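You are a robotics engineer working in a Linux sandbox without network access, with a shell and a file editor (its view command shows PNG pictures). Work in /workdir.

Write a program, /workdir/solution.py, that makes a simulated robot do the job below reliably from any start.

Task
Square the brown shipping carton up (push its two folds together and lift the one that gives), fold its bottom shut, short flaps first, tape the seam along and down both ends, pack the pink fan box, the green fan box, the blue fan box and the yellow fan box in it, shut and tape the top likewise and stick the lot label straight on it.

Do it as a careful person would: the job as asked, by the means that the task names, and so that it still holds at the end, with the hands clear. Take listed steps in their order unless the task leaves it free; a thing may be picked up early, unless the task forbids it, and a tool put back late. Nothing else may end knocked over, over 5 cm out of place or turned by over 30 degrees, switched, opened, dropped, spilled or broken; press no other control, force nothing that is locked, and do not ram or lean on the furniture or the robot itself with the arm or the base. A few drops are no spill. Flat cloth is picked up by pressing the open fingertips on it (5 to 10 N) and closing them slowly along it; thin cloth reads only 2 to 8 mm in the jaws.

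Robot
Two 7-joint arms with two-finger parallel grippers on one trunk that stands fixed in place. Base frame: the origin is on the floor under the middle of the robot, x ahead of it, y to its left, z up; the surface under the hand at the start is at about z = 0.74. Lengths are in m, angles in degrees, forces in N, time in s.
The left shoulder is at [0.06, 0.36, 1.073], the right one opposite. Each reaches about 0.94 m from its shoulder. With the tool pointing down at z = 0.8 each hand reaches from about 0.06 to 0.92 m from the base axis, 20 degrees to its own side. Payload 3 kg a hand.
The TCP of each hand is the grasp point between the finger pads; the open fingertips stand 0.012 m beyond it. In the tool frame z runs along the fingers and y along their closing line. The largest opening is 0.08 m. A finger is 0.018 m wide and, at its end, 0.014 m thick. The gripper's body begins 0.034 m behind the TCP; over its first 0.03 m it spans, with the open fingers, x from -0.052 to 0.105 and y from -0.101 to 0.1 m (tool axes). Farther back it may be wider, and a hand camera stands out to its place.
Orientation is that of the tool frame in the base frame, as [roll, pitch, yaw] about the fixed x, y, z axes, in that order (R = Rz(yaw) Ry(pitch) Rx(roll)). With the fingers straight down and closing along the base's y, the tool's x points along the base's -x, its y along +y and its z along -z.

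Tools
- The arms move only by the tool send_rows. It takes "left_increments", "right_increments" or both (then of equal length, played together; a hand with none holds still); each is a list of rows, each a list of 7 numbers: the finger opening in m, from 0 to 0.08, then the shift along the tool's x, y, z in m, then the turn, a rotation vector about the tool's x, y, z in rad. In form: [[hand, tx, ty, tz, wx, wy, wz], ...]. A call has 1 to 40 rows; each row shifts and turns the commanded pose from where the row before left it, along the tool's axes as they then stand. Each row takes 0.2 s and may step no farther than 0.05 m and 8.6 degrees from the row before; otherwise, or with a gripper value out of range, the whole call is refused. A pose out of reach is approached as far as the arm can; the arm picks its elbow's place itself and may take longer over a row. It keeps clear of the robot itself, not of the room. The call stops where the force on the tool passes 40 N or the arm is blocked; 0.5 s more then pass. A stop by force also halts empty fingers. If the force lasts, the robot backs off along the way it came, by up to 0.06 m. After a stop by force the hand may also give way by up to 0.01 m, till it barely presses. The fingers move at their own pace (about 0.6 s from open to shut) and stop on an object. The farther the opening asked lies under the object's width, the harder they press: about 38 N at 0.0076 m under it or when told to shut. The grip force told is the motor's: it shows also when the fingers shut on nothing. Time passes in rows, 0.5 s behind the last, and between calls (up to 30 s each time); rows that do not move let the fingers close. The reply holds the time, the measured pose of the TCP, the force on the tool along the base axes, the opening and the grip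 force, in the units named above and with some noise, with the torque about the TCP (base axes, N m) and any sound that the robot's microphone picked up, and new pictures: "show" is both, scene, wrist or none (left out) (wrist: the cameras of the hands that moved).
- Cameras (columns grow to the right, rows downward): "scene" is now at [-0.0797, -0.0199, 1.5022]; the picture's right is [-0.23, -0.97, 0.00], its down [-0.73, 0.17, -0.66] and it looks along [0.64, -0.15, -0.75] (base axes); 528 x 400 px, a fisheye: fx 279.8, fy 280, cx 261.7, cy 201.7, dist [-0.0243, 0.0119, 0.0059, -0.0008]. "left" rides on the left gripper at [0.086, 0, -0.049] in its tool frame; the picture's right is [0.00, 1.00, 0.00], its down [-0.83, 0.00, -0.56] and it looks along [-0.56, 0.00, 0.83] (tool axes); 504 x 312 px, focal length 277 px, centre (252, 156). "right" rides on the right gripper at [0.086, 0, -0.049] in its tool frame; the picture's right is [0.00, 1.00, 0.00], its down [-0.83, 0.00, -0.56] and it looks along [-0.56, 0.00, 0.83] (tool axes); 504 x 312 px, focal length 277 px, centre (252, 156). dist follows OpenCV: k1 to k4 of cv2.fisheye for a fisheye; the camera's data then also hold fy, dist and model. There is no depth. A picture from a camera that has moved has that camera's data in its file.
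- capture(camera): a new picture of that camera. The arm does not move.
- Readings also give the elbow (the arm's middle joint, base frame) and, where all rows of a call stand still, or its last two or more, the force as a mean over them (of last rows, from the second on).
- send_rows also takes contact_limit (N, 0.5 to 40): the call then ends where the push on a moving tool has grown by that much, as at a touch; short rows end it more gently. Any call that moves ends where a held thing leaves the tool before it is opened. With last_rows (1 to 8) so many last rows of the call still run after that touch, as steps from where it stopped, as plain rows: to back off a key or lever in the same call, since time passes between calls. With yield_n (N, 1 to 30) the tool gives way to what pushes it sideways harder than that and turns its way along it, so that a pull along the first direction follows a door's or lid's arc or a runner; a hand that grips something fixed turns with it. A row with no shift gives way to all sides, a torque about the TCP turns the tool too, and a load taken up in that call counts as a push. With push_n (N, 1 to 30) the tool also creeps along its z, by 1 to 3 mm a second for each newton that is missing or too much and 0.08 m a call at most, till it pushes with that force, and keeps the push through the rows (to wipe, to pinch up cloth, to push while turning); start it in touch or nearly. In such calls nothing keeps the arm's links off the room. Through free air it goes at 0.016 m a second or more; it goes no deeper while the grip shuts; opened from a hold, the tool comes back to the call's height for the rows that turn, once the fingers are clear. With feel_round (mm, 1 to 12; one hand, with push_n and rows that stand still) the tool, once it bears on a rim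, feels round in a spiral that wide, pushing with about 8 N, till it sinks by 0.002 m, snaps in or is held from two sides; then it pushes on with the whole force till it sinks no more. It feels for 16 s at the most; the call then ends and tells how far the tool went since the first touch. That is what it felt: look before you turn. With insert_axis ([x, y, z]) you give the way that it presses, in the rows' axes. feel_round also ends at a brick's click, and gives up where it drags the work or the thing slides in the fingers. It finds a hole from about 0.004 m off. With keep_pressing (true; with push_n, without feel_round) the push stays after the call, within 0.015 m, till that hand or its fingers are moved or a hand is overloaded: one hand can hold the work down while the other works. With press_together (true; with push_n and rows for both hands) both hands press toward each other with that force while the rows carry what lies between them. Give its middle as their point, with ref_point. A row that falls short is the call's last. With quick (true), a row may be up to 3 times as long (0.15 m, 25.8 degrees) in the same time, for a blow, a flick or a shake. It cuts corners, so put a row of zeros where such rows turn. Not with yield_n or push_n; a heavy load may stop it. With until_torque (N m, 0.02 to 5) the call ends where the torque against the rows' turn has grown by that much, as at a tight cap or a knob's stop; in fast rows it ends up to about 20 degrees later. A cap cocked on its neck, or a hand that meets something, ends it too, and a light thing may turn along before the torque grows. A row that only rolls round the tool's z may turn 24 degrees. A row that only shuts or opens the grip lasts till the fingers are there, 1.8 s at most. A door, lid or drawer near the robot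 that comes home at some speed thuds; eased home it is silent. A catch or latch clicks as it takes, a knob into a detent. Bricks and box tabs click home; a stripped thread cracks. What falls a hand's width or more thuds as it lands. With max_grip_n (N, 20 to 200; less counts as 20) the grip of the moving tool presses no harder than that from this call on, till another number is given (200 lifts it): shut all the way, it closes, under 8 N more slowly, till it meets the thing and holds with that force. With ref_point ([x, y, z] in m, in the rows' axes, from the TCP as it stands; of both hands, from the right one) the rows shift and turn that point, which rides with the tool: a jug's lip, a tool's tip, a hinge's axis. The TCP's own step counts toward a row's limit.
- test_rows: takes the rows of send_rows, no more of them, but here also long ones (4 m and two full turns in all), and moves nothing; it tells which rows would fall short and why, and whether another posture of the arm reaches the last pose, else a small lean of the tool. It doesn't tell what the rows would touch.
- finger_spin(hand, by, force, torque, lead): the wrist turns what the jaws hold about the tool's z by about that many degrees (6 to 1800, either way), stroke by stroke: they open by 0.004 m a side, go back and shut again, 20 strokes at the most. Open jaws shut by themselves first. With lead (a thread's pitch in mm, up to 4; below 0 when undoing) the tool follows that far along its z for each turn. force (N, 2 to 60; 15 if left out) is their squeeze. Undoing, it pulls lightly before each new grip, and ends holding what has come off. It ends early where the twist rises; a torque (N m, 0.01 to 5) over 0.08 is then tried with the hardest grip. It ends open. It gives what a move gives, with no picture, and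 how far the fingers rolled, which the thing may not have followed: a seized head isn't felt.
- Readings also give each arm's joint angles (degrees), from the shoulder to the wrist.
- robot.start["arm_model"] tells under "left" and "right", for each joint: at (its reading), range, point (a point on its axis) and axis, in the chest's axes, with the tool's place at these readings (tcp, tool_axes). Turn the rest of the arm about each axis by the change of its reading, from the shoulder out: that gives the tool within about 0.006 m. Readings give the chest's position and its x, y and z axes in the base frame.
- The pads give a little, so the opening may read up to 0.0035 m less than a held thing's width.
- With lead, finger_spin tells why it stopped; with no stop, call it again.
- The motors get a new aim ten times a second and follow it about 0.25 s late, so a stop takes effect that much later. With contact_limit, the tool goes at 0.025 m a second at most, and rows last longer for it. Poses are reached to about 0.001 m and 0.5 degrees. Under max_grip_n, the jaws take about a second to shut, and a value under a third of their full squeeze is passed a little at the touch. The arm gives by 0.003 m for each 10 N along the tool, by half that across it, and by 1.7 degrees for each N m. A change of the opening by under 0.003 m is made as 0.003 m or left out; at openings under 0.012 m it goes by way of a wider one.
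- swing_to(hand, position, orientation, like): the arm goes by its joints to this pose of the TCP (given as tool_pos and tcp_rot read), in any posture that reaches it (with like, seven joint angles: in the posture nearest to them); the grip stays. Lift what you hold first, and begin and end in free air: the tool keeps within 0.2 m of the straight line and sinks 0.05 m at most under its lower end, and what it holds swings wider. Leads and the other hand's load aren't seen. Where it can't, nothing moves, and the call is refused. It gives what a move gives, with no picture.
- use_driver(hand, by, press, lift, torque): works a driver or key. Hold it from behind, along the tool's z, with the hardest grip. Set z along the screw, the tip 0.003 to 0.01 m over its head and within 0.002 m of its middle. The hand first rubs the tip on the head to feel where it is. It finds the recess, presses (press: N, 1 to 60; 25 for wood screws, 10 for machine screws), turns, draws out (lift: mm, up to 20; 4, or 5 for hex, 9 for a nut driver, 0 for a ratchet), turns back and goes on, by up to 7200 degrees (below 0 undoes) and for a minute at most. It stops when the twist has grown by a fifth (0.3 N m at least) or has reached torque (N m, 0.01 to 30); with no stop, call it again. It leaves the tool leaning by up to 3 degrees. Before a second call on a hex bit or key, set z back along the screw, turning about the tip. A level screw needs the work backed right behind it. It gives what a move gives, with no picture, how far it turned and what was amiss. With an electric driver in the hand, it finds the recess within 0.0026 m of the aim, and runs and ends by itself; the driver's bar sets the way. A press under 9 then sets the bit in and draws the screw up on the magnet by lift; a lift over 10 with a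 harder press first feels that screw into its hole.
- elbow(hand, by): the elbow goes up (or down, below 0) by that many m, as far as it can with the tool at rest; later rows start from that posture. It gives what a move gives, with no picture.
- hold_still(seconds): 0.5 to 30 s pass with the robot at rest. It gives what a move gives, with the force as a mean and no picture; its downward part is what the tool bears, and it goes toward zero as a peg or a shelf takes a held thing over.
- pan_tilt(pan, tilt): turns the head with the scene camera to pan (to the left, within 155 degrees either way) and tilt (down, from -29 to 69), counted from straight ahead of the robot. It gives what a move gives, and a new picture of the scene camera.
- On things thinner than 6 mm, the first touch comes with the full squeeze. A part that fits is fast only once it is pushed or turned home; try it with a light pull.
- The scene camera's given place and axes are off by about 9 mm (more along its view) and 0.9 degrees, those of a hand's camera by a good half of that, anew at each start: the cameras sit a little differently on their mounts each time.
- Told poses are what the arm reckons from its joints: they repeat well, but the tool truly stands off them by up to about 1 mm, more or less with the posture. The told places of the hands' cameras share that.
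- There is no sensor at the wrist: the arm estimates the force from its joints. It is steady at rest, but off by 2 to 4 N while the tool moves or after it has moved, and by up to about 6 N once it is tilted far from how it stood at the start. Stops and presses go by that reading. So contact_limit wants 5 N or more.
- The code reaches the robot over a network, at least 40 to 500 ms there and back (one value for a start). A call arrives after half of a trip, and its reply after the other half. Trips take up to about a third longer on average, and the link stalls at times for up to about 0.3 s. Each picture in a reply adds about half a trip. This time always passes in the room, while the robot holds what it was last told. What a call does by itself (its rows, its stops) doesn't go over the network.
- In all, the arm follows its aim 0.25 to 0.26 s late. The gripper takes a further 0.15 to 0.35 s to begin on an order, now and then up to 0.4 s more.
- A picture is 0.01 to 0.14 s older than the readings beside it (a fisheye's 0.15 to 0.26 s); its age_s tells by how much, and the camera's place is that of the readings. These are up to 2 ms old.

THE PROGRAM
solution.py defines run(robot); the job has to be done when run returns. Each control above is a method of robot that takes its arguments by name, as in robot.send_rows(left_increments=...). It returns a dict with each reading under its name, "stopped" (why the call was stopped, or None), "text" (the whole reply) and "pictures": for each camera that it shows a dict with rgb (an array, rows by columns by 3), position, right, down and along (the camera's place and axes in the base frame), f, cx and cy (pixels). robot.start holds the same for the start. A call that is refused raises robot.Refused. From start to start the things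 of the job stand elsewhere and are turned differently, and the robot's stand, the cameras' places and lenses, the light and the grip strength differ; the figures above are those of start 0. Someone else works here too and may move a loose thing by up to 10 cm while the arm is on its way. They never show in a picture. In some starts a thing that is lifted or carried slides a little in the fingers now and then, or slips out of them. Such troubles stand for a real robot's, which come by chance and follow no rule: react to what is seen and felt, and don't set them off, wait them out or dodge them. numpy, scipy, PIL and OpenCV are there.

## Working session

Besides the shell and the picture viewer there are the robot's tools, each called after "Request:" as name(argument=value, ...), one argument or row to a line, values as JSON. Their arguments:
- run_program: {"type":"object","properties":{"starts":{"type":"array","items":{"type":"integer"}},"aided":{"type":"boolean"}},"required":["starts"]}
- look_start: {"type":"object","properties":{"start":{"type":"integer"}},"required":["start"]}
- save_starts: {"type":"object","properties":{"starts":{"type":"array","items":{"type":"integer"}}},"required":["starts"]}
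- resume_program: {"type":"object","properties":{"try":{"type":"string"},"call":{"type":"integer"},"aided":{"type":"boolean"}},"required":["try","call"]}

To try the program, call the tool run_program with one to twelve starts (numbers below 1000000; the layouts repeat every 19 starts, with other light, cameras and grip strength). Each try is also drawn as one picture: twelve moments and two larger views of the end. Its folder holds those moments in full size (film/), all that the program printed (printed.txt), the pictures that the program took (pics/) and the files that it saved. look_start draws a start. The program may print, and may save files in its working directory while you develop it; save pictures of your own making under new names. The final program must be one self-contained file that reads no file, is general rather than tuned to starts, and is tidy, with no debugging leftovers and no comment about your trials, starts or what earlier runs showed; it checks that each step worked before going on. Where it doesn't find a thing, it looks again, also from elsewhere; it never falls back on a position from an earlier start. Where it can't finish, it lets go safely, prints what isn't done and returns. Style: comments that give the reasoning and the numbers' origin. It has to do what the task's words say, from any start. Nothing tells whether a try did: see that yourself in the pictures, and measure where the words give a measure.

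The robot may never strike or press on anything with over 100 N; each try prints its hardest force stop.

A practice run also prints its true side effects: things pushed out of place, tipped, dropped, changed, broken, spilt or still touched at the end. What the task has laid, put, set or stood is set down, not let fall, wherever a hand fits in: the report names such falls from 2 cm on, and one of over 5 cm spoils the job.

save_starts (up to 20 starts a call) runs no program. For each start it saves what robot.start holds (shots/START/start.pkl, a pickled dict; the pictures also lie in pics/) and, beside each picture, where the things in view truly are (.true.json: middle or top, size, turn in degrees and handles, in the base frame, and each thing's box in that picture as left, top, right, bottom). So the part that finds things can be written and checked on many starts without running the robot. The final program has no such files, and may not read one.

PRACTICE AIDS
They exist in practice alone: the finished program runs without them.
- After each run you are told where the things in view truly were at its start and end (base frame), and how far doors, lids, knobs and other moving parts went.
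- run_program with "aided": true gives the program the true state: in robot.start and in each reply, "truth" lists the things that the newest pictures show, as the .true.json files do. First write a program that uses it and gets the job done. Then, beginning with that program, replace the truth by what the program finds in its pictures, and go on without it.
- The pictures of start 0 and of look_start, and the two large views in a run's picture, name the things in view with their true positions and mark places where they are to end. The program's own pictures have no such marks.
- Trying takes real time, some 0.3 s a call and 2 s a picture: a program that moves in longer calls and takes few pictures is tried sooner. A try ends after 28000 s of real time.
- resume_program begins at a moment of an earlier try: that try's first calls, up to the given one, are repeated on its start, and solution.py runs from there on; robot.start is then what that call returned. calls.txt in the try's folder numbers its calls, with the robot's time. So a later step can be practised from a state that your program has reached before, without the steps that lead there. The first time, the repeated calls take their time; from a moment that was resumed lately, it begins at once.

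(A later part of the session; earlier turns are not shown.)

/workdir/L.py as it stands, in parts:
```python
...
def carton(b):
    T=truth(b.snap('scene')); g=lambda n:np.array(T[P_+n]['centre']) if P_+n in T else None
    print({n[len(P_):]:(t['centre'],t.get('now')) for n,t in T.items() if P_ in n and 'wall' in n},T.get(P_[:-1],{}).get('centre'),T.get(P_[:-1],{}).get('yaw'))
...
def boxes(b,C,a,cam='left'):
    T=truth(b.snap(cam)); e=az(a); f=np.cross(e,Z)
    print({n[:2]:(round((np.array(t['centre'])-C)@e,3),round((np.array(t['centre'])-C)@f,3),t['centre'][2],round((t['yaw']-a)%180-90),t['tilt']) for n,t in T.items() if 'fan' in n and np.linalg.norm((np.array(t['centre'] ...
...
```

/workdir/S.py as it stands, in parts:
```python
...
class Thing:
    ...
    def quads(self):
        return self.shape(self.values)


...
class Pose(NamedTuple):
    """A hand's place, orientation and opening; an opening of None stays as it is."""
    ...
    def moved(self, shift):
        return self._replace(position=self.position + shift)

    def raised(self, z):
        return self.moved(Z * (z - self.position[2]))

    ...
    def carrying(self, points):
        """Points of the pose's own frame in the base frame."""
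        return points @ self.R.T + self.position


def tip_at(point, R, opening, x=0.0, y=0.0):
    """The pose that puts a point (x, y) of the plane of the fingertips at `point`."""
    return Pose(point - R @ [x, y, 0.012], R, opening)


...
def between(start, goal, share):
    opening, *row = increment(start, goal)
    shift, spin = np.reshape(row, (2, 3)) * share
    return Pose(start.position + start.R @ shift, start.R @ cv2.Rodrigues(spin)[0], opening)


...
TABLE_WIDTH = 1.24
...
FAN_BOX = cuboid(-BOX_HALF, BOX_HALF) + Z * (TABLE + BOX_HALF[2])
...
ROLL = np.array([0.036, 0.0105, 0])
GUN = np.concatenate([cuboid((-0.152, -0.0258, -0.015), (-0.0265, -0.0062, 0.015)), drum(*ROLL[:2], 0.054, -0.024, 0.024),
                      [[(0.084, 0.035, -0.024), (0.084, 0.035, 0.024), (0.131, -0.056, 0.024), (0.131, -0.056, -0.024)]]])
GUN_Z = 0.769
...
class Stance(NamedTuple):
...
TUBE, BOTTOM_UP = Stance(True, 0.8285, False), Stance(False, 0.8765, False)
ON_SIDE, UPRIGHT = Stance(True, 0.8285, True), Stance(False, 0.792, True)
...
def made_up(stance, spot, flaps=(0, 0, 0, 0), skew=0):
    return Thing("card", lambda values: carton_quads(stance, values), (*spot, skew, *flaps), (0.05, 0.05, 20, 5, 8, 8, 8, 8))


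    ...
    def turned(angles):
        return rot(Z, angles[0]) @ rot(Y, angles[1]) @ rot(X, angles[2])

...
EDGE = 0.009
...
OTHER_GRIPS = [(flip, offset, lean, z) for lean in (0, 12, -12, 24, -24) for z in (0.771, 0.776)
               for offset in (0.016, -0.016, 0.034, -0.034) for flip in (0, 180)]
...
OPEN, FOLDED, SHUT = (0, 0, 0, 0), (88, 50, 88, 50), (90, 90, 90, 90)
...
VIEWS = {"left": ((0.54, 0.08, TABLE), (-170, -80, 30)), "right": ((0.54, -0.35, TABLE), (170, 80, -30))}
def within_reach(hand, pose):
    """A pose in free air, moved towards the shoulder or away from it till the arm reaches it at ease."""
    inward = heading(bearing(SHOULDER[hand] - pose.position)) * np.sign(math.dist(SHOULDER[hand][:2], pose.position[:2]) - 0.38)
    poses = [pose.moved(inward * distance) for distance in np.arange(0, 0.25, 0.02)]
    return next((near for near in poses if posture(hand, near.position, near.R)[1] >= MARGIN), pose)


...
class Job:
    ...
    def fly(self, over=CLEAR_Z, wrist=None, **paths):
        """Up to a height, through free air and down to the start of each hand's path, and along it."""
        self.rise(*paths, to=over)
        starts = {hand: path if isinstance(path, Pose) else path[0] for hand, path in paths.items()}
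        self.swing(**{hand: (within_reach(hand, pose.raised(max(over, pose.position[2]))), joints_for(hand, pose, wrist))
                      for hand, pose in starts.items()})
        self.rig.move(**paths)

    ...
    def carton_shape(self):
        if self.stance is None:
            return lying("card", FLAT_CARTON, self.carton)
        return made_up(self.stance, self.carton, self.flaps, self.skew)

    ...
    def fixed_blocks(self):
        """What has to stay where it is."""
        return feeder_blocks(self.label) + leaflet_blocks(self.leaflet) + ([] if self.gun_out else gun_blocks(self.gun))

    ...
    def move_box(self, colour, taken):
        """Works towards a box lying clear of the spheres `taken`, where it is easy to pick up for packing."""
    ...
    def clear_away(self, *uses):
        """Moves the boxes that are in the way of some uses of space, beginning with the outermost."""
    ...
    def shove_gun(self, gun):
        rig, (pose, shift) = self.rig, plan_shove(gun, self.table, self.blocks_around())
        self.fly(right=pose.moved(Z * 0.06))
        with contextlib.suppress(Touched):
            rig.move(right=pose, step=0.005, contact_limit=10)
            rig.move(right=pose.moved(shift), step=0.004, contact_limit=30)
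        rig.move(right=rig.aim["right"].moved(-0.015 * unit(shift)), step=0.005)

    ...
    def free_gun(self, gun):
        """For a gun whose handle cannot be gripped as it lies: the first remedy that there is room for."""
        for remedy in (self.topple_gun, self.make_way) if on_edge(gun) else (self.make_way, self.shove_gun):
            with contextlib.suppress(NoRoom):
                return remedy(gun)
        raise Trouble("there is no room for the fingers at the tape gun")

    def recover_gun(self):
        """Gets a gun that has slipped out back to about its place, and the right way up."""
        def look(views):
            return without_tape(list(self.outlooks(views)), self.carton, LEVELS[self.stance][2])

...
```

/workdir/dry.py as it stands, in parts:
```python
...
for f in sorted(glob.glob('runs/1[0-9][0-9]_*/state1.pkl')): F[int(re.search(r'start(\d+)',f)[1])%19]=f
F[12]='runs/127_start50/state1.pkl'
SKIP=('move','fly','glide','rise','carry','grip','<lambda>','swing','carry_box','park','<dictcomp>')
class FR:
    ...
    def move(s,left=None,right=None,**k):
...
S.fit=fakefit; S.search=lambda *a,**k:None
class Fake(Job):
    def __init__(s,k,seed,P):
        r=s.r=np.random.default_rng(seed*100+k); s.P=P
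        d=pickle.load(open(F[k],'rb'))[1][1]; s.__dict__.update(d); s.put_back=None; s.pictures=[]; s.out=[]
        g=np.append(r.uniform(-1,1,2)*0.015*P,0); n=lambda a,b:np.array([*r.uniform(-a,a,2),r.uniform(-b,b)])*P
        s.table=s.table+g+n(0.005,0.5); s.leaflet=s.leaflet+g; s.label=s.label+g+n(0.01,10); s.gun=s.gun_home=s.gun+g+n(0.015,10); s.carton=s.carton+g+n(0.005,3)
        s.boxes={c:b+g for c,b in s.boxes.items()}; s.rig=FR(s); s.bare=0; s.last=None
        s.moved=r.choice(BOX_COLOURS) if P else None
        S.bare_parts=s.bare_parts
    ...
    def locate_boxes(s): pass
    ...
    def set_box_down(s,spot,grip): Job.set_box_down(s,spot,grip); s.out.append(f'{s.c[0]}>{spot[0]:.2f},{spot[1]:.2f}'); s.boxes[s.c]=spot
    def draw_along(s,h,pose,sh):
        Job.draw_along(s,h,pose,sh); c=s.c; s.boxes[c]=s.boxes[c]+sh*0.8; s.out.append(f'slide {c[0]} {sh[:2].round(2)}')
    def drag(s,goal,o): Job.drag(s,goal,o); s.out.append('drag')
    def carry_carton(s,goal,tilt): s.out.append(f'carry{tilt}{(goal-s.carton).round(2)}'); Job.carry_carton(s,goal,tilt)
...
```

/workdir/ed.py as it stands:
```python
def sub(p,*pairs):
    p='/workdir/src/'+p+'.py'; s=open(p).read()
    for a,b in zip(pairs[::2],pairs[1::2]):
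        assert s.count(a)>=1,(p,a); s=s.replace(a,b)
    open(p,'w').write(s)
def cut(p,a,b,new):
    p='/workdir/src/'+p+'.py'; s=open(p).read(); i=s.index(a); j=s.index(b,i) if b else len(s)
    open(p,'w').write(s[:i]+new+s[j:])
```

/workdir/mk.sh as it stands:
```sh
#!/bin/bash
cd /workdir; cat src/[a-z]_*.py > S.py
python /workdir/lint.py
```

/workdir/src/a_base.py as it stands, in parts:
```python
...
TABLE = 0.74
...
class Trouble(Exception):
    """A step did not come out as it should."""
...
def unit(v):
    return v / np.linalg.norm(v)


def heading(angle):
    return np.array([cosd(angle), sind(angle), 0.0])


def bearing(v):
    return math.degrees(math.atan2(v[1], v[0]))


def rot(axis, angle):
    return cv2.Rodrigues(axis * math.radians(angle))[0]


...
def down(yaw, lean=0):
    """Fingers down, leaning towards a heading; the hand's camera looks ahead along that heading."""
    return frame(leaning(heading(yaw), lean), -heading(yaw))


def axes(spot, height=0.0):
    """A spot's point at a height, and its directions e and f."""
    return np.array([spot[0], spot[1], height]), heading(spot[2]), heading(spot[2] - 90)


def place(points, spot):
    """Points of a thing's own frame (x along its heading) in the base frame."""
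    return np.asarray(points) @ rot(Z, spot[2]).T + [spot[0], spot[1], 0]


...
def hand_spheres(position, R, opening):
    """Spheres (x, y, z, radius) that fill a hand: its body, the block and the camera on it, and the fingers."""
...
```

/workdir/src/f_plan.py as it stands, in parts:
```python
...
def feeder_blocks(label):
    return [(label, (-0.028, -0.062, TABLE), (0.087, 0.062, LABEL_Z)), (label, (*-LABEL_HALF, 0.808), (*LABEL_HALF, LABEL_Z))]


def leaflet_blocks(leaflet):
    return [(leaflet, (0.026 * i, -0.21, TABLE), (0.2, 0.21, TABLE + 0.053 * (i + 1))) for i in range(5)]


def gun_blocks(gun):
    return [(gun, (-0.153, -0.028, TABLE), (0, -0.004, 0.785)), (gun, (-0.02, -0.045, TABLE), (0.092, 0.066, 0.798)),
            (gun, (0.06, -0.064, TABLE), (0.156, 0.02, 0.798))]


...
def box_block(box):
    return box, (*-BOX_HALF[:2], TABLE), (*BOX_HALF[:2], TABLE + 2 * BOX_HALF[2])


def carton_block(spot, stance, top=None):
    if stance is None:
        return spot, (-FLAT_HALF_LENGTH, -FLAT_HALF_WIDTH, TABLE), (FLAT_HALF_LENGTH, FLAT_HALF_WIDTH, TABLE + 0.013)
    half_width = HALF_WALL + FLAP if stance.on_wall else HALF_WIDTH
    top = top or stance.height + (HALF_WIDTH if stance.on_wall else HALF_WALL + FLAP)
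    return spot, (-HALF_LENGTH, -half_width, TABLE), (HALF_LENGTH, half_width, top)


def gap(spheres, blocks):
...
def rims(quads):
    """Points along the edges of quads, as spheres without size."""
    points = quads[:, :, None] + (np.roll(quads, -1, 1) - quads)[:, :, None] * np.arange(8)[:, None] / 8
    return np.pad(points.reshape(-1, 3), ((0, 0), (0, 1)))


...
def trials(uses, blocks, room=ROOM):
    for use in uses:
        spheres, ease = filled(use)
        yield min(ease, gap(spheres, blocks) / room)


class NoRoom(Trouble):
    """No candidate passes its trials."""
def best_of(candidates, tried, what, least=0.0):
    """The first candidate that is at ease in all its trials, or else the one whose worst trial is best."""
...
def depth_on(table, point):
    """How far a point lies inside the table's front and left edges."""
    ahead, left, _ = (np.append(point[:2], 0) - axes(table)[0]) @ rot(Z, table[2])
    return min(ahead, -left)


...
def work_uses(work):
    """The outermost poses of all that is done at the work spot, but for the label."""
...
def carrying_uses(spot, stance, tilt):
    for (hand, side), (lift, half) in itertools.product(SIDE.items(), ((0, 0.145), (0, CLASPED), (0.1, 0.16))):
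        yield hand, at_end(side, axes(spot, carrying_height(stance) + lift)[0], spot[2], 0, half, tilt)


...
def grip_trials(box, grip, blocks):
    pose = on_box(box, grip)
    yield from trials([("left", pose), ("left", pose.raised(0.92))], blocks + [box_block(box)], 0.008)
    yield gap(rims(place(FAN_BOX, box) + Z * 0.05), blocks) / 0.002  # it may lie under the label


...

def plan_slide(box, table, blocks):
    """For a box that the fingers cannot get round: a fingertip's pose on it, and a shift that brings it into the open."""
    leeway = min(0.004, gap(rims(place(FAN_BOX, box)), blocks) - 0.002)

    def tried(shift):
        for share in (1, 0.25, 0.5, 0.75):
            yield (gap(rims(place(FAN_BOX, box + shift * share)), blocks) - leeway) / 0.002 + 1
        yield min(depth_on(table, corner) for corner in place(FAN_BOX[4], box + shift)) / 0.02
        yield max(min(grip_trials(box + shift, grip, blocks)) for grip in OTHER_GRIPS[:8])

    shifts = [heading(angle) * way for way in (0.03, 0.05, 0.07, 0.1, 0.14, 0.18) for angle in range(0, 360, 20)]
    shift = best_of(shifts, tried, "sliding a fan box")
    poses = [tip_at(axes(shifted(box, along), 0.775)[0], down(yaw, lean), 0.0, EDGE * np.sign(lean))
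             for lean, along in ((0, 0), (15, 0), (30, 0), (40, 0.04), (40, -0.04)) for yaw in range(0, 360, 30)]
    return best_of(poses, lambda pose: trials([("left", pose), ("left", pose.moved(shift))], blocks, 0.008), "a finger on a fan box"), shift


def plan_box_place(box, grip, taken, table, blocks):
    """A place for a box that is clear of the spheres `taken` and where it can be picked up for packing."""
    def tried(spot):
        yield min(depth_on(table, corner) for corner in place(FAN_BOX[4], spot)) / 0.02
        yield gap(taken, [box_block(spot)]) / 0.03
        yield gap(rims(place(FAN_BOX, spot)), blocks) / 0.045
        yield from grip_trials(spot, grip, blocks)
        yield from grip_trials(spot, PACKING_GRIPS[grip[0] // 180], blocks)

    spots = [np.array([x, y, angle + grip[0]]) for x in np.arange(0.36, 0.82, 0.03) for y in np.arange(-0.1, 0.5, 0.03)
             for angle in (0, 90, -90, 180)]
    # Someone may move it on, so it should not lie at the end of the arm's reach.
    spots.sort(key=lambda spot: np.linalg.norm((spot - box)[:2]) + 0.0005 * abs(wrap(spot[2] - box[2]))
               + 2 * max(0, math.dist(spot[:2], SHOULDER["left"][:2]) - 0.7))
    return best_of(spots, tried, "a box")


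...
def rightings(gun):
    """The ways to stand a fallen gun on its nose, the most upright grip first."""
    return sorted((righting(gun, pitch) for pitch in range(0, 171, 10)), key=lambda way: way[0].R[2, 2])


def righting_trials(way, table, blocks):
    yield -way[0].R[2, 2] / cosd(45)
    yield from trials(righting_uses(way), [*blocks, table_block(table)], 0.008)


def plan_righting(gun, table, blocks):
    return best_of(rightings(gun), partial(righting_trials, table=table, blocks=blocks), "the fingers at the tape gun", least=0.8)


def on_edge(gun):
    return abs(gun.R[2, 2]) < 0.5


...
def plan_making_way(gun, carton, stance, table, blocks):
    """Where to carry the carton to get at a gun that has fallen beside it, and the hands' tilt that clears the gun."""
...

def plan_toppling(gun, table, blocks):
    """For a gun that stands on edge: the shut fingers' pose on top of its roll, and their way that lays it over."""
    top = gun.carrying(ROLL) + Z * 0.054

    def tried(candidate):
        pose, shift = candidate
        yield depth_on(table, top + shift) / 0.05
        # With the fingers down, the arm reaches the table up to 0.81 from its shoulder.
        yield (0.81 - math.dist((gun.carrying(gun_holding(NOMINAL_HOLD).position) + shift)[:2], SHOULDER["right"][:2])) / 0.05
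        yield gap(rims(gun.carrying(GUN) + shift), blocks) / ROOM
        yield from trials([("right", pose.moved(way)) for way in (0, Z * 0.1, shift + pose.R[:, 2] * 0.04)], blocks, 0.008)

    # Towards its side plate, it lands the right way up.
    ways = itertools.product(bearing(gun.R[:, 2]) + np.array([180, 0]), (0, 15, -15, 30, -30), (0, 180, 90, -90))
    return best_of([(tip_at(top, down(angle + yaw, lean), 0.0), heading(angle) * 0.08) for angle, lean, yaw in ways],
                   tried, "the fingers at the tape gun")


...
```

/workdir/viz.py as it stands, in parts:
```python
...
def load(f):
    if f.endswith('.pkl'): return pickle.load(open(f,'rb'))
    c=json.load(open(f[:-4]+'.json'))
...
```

```bash
cd /workdir && python - <<'E'
from ed import *
cut('f_plan','def plan_slide','def plan_box_place','''def turned_about(thing, pivot, R):
    return Pose(pivot + R @ (thing.position - pivot), R @ thing.R, 0.0)


def plan_shove(hand, thing, pushes, outcome, gap_to_it, blocks):
    """For a thing that the fingers cannot get round: their pose beside it, and their way that pushes it to a better place.

    A push is a point of the thing, in the base frame, and the thing's frame afterwards; `outcome` has the trials of that.
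    """
    def beside(point, shift):
        """The hand comes down 0.008 from the thing, with both fingers abreast or, where it is narrow, one behind the other."""
        for lean, yaw in itertools.product((0, 20, -20, 40, -40), (0, 180, 90, -90)):
            pose = tip_at(point, down(bearing(shift) + yaw, lean), 0.0 if yaw % 180 else 0.024, EDGE * np.sign(lean))
            while min(gap_to_it(hand_spheres(*pose.moved(Z * up))) for up in (0, 0.04)) < 0.008:
                pose = pose.moved(-0.004 * unit(shift))
            yield pose, shift + 0.01 * unit(shift)

    def tried(candidate):
        pose, shift, score = candidate
        yield score
        yield from trials([(hand, pose.moved(way)) for way in (0, Z * 0.05, shift / 2, shift)], blocks, 0.008)

    scored = [(min(1, *outcome(moved)), point, moved.carrying((point - thing.position) @ thing.R) - point) for point, moved in pushes]
    candidates = ((*shove, score) for score, point, shift in sorted(scored, key=lambda push: -push[0]) if score > 0
                  for shove in beside(point, shift * (1, 1, 0)))
    return hand, *best_of(candidates, tried, "the fingers")[:2]


def passing(quads, thing, moved, blocks):
    """The trials of a pushed thing's way. One that lies against something may stay that near to it."""
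    gaps = [gap(rims(between(thing, moved, share).carrying(quads)), blocks) for share in (0, 0.25, 0.5, 0.75, 1)]
    return [(later - min(0.008, gaps[0])) / 0.004 + 2 for later in gaps[1:]]


def plan_box_shove(spot, table, blocks):
    """A box is pushed square to a face, or turned by a push at one end."""
    box = Pose(axes(spot)[0], rot(Z, spot[2]), 0.0)

    def outcome(moved):
        goal = np.append(moved.position[:2], bearing(moved.R[:, 0]))
        yield from passing(FAN_BOX, box, moved, blocks)
        yield min(depth_on(table, corner) for corner in place(FAN_BOX[4], goal)) / 0.02
        yield max(min(grip_trials(goal, grip, blocks)) for grip in OTHER_GRIPS[:8])

    pushes = [(box.carrying(Z * 0.766), box.moved(heading(spot[2] + angle) * way))
              for way in (0.03, 0.05, 0.07, 0.1, 0.14, 0.18) for angle in (0, 90, 180, 270)]
    pushes += [(box.carrying(X * 0.045 * end + Z * 0.766), turned_about(box, box.carrying(X * -0.035 * end), rot(Z, angle)))
               for angle in (30, -30, 60, -60) for end in (1, -1)]
    return plan_shove("left", box, pushes, outcome, lambda spheres: gap(spheres, [box_block(spot)]), blocks)


''')
s=open('src/f_plan.py').read(); i=s.index('def plan_toppling')
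s=s[:i]+'''def plan_gun_shove(hand, gun, home, table, blocks):
    """A gun on edge is pushed over at the top of its roll; a lying one is pushed at the roll, or turned at the handle.

    Where no push makes it ready to be picked up, one that brings it nearer to how it lay at first will do.
    """
    roll, ends = gun.carrying(ROLL), np.array([ROLL, (-0.09, -0.016, 0)])

    def astray(gun):
        return np.linalg.norm(gun.carrying(ends) - place(ends + Z * GUN_Z, home), axis=1).sum() + 0.4 * on_edge(gun)

    def outcome(moved):
        yield from passing(GUN, gun, moved, blocks)
        yield (depth_on(table, moved.carrying(ROLL)) - 0.03) / 0.04
        ready = any(min(righting_trials(way, table, blocks)) >= 1 for way in rightings(moved)[:5])
        yield 1 if ready else min(0.9, 1.5 * (astray(gun) - astray(moved)))

    if on_edge(gun):  # towards its side plate, it lands the right way up
        pushes = [(roll + Z * 0.038, turned_about(gun, roll - Z * 0.054 + heading(angle) * 0.027, rot(heading(angle + 90), 90)))
                  for angle in bearing(gun.R[:, 2]) + np.array([180, 0])]
    else:
        pushes = [(roll - Z * 0.01, gun.moved(heading(angle) * way)) for way in (0.07, 0.11, 0.16) for angle in range(0, 360, 20)]
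        pushes += [(gun.carrying(ends[1]) - Z * 0.01, turned_about(gun, roll, rot(Z, angle))) for angle in (25, -25, 50, -50, 75, -75)]
    return plan_shove(hand, gun, pushes, outcome, partial(gap_to_gun, gun=gun), [*blocks, table_block(table)])
'''
open('src/f_plan.py','w').write(s)
sub('f_plan','''inside the table's front and left edges."""''','''inside the table's front and side edges."""','return min(ahead, -left)','return min(ahead, -left, TABLE_WIDTH + left)')
sub('d_things','@ ROLL, turned(values[3:]))','@ ROLL, turned(values[3:]), 0.0)')
cut('g_job','    def draw_along','    def move_box','''    def shove(self, hand, pose, shift):
        rig = self.rig
        self.fly(**{hand: [within_reach(hand, pose.moved(Z * 0.12)), pose.moved(Z * 0.05)]})
        with contextlib.suppress(Touched):
            rig.move(**{hand: pose}, step=0.004, contact_limit=10)
            rig.move(**{hand: pose.moved(shift)}, step=0.004, contact_limit=25)
        rig.move(**{hand: rig.aim[hand].moved(Z * 0.005 - 0.015 * unit(shift))}, step=0.005)

''')
sub('g_job','self.draw_along("left", *plan_slide(self.boxes[colour], self.table, blocks))','self.shove(*plan_box_shove(self.boxes[colour], self.table, blocks))')
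cut('g_job','    def fixed_blocks','    def pick_box','''    def fixed_blocks(self, but=None):
        """What has to stay where it is."""
        gun = [] if but == "gun" else [fallen_gun_block(self.gun)] if self.gun_out else gun_blocks(self.gun)
        return feeder_blocks(self.label) + leaflet_blocks(self.leaflet) + gun

    def blocks_around(self, colour):
        """All that lies on the table but the gun or one box."""
        others = [box_block(spot) for other, spot in self.boxes.items() if other != colour]
        return self.fixed_blocks(colour) + others + [carton_block(self.carton, self.stance, self.carton_shape().quads()[..., 2].max())]

''')
sub('f_plan','def table_block','''def fallen_gun_block(gun):
    return gun, (-0.153, -0.066, TABLE), (0.156, 0.066, 0.85)


def table_block''')
cut('g_job','    def shove_gun','    def recover_gun','''    def shove_gun(self, gun):
        hand = "left" if gun.position[1] > self.carton[1] else "right"
        self.shove(*plan_gun_shove(hand, gun, self.gun_home, self.table, self.blocks_around("gun")))

    def move_carton_from(self, gun):
        spot, tilt = plan_making_way(gun, self.carton, self.stance, self.table, self.fixed_blocks("gun"))
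        passed = [rims(made_up(self.stance, self.carton + (spot - self.carton) * share).quads()) for share in (0.5, 1)]
        self.clear_away(*passed, *carrying_uses(spot, self.stance, tilt))
        self.carry_carton(spot, tilt)

    def move_boxes_from(self, gun):
        near = rims(gun.carrying(GUN)) + [0, 0, 0, 0.09]
        for colour in [colour for colour, spot in self.boxes.items() if gap(near, [box_block(spot)]) < 0]:
            with contextlib.suppress(NoRoom):
                return self.move_box(colour, near)
        raise NoRoom("no box by the tape gun can be moved")

    def free_gun(self, gun):
        """For a gun whose handle cannot be gripped as it lies: the first remedy that there is room for."""
        remedies = (self.shove_gun, self.move_carton_from) if on_edge(gun) else (self.move_carton_from, self.shove_gun)
        for remedy in (*remedies, self.move_boxes_from):
            with contextlib.suppress(NoRoom):
                return remedy(gun)
        raise Trouble("there is no room for the fingers at the tape gun")

''')
sub('g_job','way = plan_righting(gun, self.table, self.blocks_around())','way = plan_righting(gun, self.table, self.blocks_around("gun"))',
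'''            pictures = look(VIEWS)
''','''            self.locate_boxes()
            pictures = look(VIEWS)
''')
E
./mk.sh; grep -n "def axes" -A6 src/a_base.py; grep -n "^X, \|^FAN_BOX\|^BOX_HALF" src/*.py
cat > fuzz.py <<'E'
"""recovery fuzz: fuzz.py n zone"""
from dry import *
import dry
W=pickle.load(open('works.pkl','rb'))
class G(Fake):
    def outlooks(s,views=None): return []
    def shove(s,h,pose,sh):
        Job.shove(s,h,pose,sh); thing,moved=S.LAST
        if sys._getframe(1).f_code.co_name=='shove_gun': s.g=moved.raised(GUN_Z); s.out.append(f'shove{h[0]}>{moved.position[:2].round(2)}{bearing(moved.R[:,0]):.0f}')
        else: s.boxes[s.c]=np.append(moved.position[:2],bearing(moved.R[:,0])); s.out.append('boxshove')
    def return_gun(s): Job.return_gun(s); s.gun_out=False
def one(a):
    i,zone=a; k=i%19; j=G(k,i,0); r=j.r; j.work=W[k][0]; top=r.random()<0.4
    j.stance=UPRIGHT if top else BOTTOM_UP; j.flaps=FOLDED if r.random()<0.5 else SHUT; j.carton=j.work+[*r.uniform(-.01,.01,2),0]
    if top: j.boxes={}
    else: j.clear_away(*work_uses(j.work))
    j.out=[]; j.gun_out=True; m,e,f=axes(j.work)
    for _ in range(1000):
        kind=r.choice(['up','down','edge','edge2'],p=[.25,.3,.3,.15]); yaw=r.uniform(-100,130) if zone<0 else r.uniform(-150,-20)
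        p=m+e*zone*r.uniform(0.13,0.48 if zone<0 else 0.38)+f*r.uniform(-0.1,0.17)
        R=rot(Z,yaw)@{'up':np.eye(3),'down':rot(X,180),'edge':rot(Y,-21)@rot(X,-90),'edge2':rot(Y,-10)@rot(X,90)}[kind]
        g=Pose(p,R,0.0); g=g.moved(Z*((0.794 if 'edge' in kind else 0.769)-g.carrying(ROLL)[2]))
        if depth_on(j.table,g.carrying(ROLL))>0.04 and gap(rims(g.carrying(GUN)),j.blocks_around('gun'))>0: break
    j.g=g; j.out.append(f'{kind} {g.position[:2].round(2)} {yaw:.0f} top={top}')
    S.find_gun_part=lambda *a: j.g.position; S.find_fallen_gun=lambda *a: j.g; t=time.time()
    try: j.recover_gun()
    except Trouble as e: j.out.append(f'TROUBLE {e}')
    return i,j.out,{w:v for w,v in j.rig.rec.items() if v[0]<0},time.time()-t
if __name__=='__main__':
    from multiprocessing import Pool
    n=0; C=collections.Counter(); T=0
    with Pool(2) as pool:
        for i,out,bad,t in pool.imap(one,[(i,int(sys.argv[2])) for i in range(int(sys.argv[1]))]):
            tr='TROUBLE' in out[-1]; n+=tr; C[len(out)-1]+=1; T=max(T,t)
            if tr or bad or len(out)>4: print(i,*out,*[w[0] for w in bad],flush=True)
    print('bad',n,sorted(C.items()),'max time',T)
E
python - <<'E'
s=open('/workdir/dry.py').read()
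a=s.index('    def draw_along'); b=s.index('    def drag(')
s=s[:a]+'''    def shove(s,h,pose,sh):
        Job.shove(s,h,pose,sh); m=S.LAST[1]; s.boxes[s.c]=np.append(m.position[:2],bearing(m.R[:,0])); s.out.append(f'shove {s.c[0]} {sh[:2].round(2)}')
'''+s[b:]
s=s.replace('class Fake(Job):','''_ps=S.plan_shove
def ps(hand,thing,pushes,*a):
    r=_ps(hand,thing,pushes,*a); sh=r[2]-0.01*unit(r[2])
    S.LAST=thing,min(pushes,key=lambda p:np.linalg.norm((p[1].carrying((p[0]-thing.position)@thing.R)-p[0]-sh)[:2]))[1]; return r
S.plan_shove=ps
class Fake(Job):''').replace("F[12]='runs/127_start50/state1.pkl'\n","")
open('/workdir/dry.py','w').write(s)
E
time python fuzz.py 76 -1
```

```text
75:def axes(spot, height=0.0):
76-    """A spot's point at a height, and its directions e and f."""
77-    return np.array([spot[0], spot[1], height]), heading(spot[2]), heading(spot[2] - 90)
78-
79-
80-def place(points, spot):
81-    """Points of a thing's own frame (x along its heading) in the base frame."""
src/a_base.py:19:X, Y, Z = np.eye(3)
src/d_things.py:10:BOX_HALF = np.array([0.065, 0.0225, 0.019])
src/d_things.py:19:FAN_BOX = cuboid(-BOX_HALF, BOX_HALF) + Z * (TABLE + BOX_HALF[2])  File "<stdin>", line 138
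    ''')
    ^
SyntaxError: unterminated triple-quoted string literal (detected at line 138)
multiprocessing.pool.RemoteTraceback: 
"""
Traceback (most recent call last):
  File "/workdir/fuzz.py", line 16, in one
    else: j.clear_away(*work_uses(j.work))
          ~~~~~~~~~~~~^^^^^^^^^^^^^^^^^^^^
  File "/workdir/S.py", line 1916, in clear_away
    raise Trouble("the fan boxes could not be cleared away")
S.Trouble: the fan boxes could not be cleared away
"""

The above exception was the direct cause of the following exception:

Traceback (most recent call last):
  File "/workdir/fuzz.py", line 33, in <module>
    for i,out,bad,t in pool.imap(one,[(i,int(sys.argv[2])) for i in range(int(sys.argv[1]))]):
                       ~~~~~~~~~^^^^^^^^^^^^^^^^^^^^^^^^^^^^^^^^^^^^^^^^^^^^^^^^^^^^^^^^^^^^^
S.Trouble: the fan boxes could not be cleared away

real	0m5.401s
user	0m10.357s
sys	0m0.075s
```

```bash
cd /workdir && cat > p10.py <<'EOF'
from ed import *
cut('f_plan','def plan_slide','def plan_box_place','''def turned_about(thing, pivot, R):
    return Pose(pivot + R @ (thing.position - pivot), R @ thing.R, 0.0)


def plan_shove(hand, thing, pushes, outcome, gap_to_it, blocks):
    """For a thing that the fingers cannot get round: their pose beside it, and their way that pushes it to a better place.

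    A push is a point of the thing, in the base frame, and the thing's frame afterwards; `outcome` has the trials of that.
    """
    def beside(point, shift):
        """The hand comes down 0.008 from the thing, with both fingers abreast or, where it is narrow, one behind the other."""
        for lean, yaw in itertools.product((0, 20, -20, 40, -40), (0, 180, 90, -90)):
            pose = tip_at(point, down(bearing(shift) + yaw, lean), 0.0 if yaw % 180 else 0.024, EDGE * np.sign(lean))
            while min(gap_to_it(hand_spheres(*pose.moved(Z * up))) for up in (0, 0.04)) < 0.008:
                pose = pose.moved(-0.004 * unit(shift))
            yield pose, shift + 0.01 * unit(shift)

    def tried(candidate):
        pose, shift, score = candidate
        yield score
        yield from trials([(hand, pose.moved(way)) for way in (0, Z * 0.05, shift / 2, shift)], blocks, 0.008)

    scored = [(min(1, *outcome(moved)), point, moved.carrying((point - thing.position) @ thing.R) - point) for point, moved in pushes]
    candidates = ((*shove, score) for score, point, shift in sorted(scored, key=lambda push: -push[0]) if score > 0
                  for shove in beside(point, shift * (1, 1, 0)))
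    return hand, *best_of(candidates, tried, "the fingers")[:2]


def passing(quads, thing, moved, blocks):
    """The trials of a pushed thing's way. One that lies against something may stay that near to it."""
    gaps = [gap(rims(between(thing, moved, share).carrying(quads)), blocks) for share in (0, 0.25, 0.5, 0.75, 1)]
    return [(later - min(0.008, gaps[0])) / 0.004 + 2 for later in gaps[1:]]


def plan_box_shove(spot, table, blocks):
    """A box is pushed square to a face, or turned by a push at one end."""
    box = Pose(axes(spot)[0], rot(Z, spot[2]), 0.0)

    def outcome(moved):
        goal = np.append(moved.position[:2], bearing(moved.R[:, 0]))
        yield from passing(FAN_BOX, box, moved, blocks)
        yield min(depth_on(table, corner) for corner in place(FAN_BOX[4], goal)) / 0.02
        yield max(min(grip_trials(goal, grip, blocks)) for grip in OTHER_GRIPS[:8])

    pushes = [(box.carrying(Z * 0.766), box.moved(heading(spot[2] + angle) * way))
              for way in (0.03, 0.05, 0.07, 0.1, 0.14, 0.18) for angle in (0, 90, 180, 270)]
    pushes += [(box.carrying(X * 0.045 * end + Z * 0.766), turned_about(box, box.carrying(X * -0.035 * end), rot(Z, angle)))
               for angle in (30, -30, 60, -60) for end in (1, -1)]
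    return plan_shove("left", box, pushes, outcome, lambda spheres: gap(spheres, [box_block(spot)]), blocks)


''')
s=open('src/f_plan.py').read(); i=s.index('def plan_toppling')
s=s[:i]+'''def plan_gun_shove(hand, gun, home, table, blocks):
    """A gun on edge is pushed over at the top of its roll; a lying one is pushed at the roll, or turned at the handle.

    Where no push makes it ready to be picked up, one that brings it nearer to how it lay at first will do.
    """
    roll, ends = gun.carrying(ROLL), np.array([ROLL, (-0.09, -0.016, 0)])

    def astray(gun):
        return np.linalg.norm(gun.carrying(ends) - place(ends + Z * GUN_Z, home), axis=1).sum() + 0.4 * on_edge(gun)

    def outcome(moved):
        yield from passing(GUN, gun, moved, blocks)
        yield (depth_on(table, moved.carrying(ROLL)) - 0.03) / 0.04
        ready = any(min(righting_trials(way, table, blocks)) >= 1 for way in rightings(moved)[:5])
        yield 1 if ready else min(0.9, 1.5 * (astray(gun) - astray(moved)))

    if on_edge(gun):  # towards its side plate, it lands the right way up
        pushes = [(roll + Z * 0.038, turned_about(gun, roll - Z * 0.054 + heading(angle) * 0.027, rot(heading(angle + 90), 90)))
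                  for angle in bearing(gun.R[:, 2]) + np.array([180, 0])]
    else:
        pushes = [(roll - Z * 0.01, gun.moved(heading(angle) * way)) for way in (0.07, 0.11, 0.16) for angle in range(0, 360, 20)]
        pushes += [(gun.carrying(ends[1]) - Z * 0.01, turned_about(gun, roll, rot(Z, angle))) for angle in (25, -25, 50, -50, 75, -75)]
    return plan_shove(hand, gun, pushes, outcome, partial(gap_to_gun, gun=gun), [*blocks, table_block(table)])
'''
open('src/f_plan.py','w').write(s)
sub('f_plan',"front and left edges","front and side edges",'return min(ahead, -left)','return min(ahead, -left, TABLE_WIDTH + left)')
sub('d_things','@ ROLL, turned(values[3:]))','@ ROLL, turned(values[3:]), 0.0)')
cut('g_job','    def draw_along','    def move_box','''    def shove(self, hand, pose, shift):
        rig = self.rig
        self.fly(**{hand: [within_reach(hand, pose.moved(Z * 0.12)), pose.moved(Z * 0.05)]})
        with contextlib.suppress(Touched):
            rig.move(**{hand: pose}, step=0.004, contact_limit=10)
            rig.move(**{hand: pose.moved(shift)}, step=0.004, contact_limit=25)
        rig.move(**{hand: rig.aim[hand].moved(Z * 0.005 - 0.015 * unit(shift))}, step=0.005)

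''')
sub('g_job','self.draw_along("left", *plan_slide(self.boxes[colour], self.table, blocks))','self.shove(*plan_box_shove(self.boxes[colour], self.table, blocks))')
cut('g_job','    def fixed_blocks','    def pick_box','''    def fixed_blocks(self, but=None):
        """What has to stay where it is."""
        gun = [] if but == "gun" else [fallen_gun_block(self.gun)] if self.gun_out else gun_blocks(self.gun)
        return feeder_blocks(self.label) + leaflet_blocks(self.leaflet) + gun

    def blocks_around(self, colour):
        """All that lies on the table but the gun or one box."""
        others = [box_block(spot) for other, spot in self.boxes.items() if other != colour]
        return self.fixed_blocks(colour) + others + [carton_block(self.carton, self.stance, self.carton_shape().quads()[..., 2].max())]

''')
sub('f_plan','def table_block','''def fallen_gun_block(gun):
    return gun, (-0.153, -0.066, TABLE), (0.156, 0.066, 0.85)


def table_block''')
cut('g_job','    def shove_gun','    def recover_gun','''    def shove_gun(self, gun):
        hand = "left" if gun.position[1] > self.carton[1] else "right"
        self.shove(*plan_gun_shove(hand, gun, self.gun_home, self.table, self.blocks_around("gun")))

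    def move_carton_from(self, gun):
        spot, tilt = plan_making_way(gun, self.carton, self.stance, self.table, self.fixed_blocks("gun"))
        passed = [rims(made_up(self.stance, self.carton + (spot - self.carton) * share).quads()) for share in (0.5, 1)]
        self.clear_away(*passed, *carrying_uses(spot, self.stance, tilt))
        self.carry_carton(spot, tilt)

    def move_boxes_from(self, gun):
        near = rims(gun.carrying(GUN)) + [0, 0, 0, 0.09]
        for colour in [colour for colour, spot in self.boxes.items() if gap(near, [box_block(spot)]) < 0]:
            with contextlib.suppress(NoRoom):
                return self.move_box(colour, near)
        raise NoRoom("no box by the tape gun can be moved")

    def free_gun(self, gun):
        """For a gun whose handle cannot be gripped as it lies: the first remedy that there is room for."""
        remedies = (self.shove_gun, self.move_carton_from) if on_edge(gun) else (self.move_carton_from, self.shove_gun)
        for remedy in (*remedies, self.move_boxes_from):
            with contextlib.suppress(NoRoom):
                return remedy(gun)
        raise Trouble("there is no room for the fingers at the tape gun")

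''')
sub('g_job','way = plan_righting(gun, self.table, self.blocks_around())','way = plan_righting(gun, self.table, self.blocks_around("gun"))',
'''            pictures = look(VIEWS)
''','''            self.locate_boxes()
            pictures = look(VIEWS)
''')
EOF
python p10.py; ./mk.sh; time python fuzz.py 76 -1
```

```text
multiprocessing.pool.RemoteTraceback: 
"""
Traceback (most recent call last):
  File "/workdir/S.py", line 1916, in move_box
    grip = self.pick_box(colour, choose)
  File "/workdir/dry.py", line 67, in pick_box
    return Job.pick_box(s,c,choose)
           ~~~~~~~~~~~~^^^^^^^^^^^^
  File "/workdir/S.py", line 1854, in pick_box
    grip = choose(self.boxes[colour])
  File "/workdir/S.py", line 1911, in choose
    grip = plan_grip(spot, OTHER_GRIPS, blocks)
  File "/workdir/S.py", line 1486, in plan_grip
    return best_of(grips, lambda grip: grip_trials(box, grip, blocks), "the fingers at a fan box", least=0.45)
  File "/workdir/S.py", line 1296, in best_of
    raise NoRoom(f"there is no room for {what}")
S.NoRoom: there is no room for the fingers at a fan box

During handling of the above exception, another exception occurred:

Traceback (most recent call last):
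  File "/workdir/fuzz.py", line 16, in one
    else: j.clear_away(*work_uses(j.work))
          ~~~~~~~~~~~~^^^^^^^^^^^^^^^^^^^^
  File "/workdir/S.py", line 1936, in clear_away
    self.move_box(max(in_the_way, key=lambda colour: self.boxes[colour][1]), taken)
    ~~~~~~~~~~~~~^^^^^^^^^^^^^^^^^^^^^^^^^^^^^^^^^^^^^^^^^^^^^^^^^^^^^^^^^^^^^^^^^^
  File "/workdir/S.py", line 1919, in move_box
    self.shove(*plan_box_shove(self.boxes[colour], self.table, blocks))
                ~~~~~~~~~~~~~~^^^^^^^^^^^^^^^^^^^^^^^^^^^^^^^^^^^^^^^^
  File "/workdir/S.py", line 1537, in plan_box_shove
    return plan_shove("left", box, pushes, outcome, lambda spheres: gap(spheres, [box_block(spot)]), blocks)
  File "/workdir/dry.py", line 41, in ps
    r=_ps(hand,thing,pushes,*a); sh=r[2]-0.01*unit(r[2])
  File "/workdir/S.py", line 1514, in plan_shove
    return hand, *best_of(candidates, tried, "the fingers")[:2]
                  ~~~~~~~^^^^^^^^^^^^^^^^^^^^^^^^^^^^^^^^^^
  File "/workdir/S.py", line 1296, in best_of
    raise NoRoom(f"there is no room for {what}")
S.NoRoom: there is no room for the fingers
"""

The above exception was the direct cause of the following exception:

Traceback (most recent call last):
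  File "/workdir/fuzz.py", line 33, in <module>
    for i,out,bad,t in pool.imap(one,[(i,int(sys.argv[2])) for i in range(int(sys.argv[1]))]):
                       ~~~~~~~~~^^^^^^^^^^^^^^^^^^^^^^^^^^^^^^^^^^^^^^^^^^^^^^^^^^^^^^^^^^^^^
S.NoRoom: there is no room for the fingers

real	0m2.244s
user	0m4.249s
sys	0m0.036s
```

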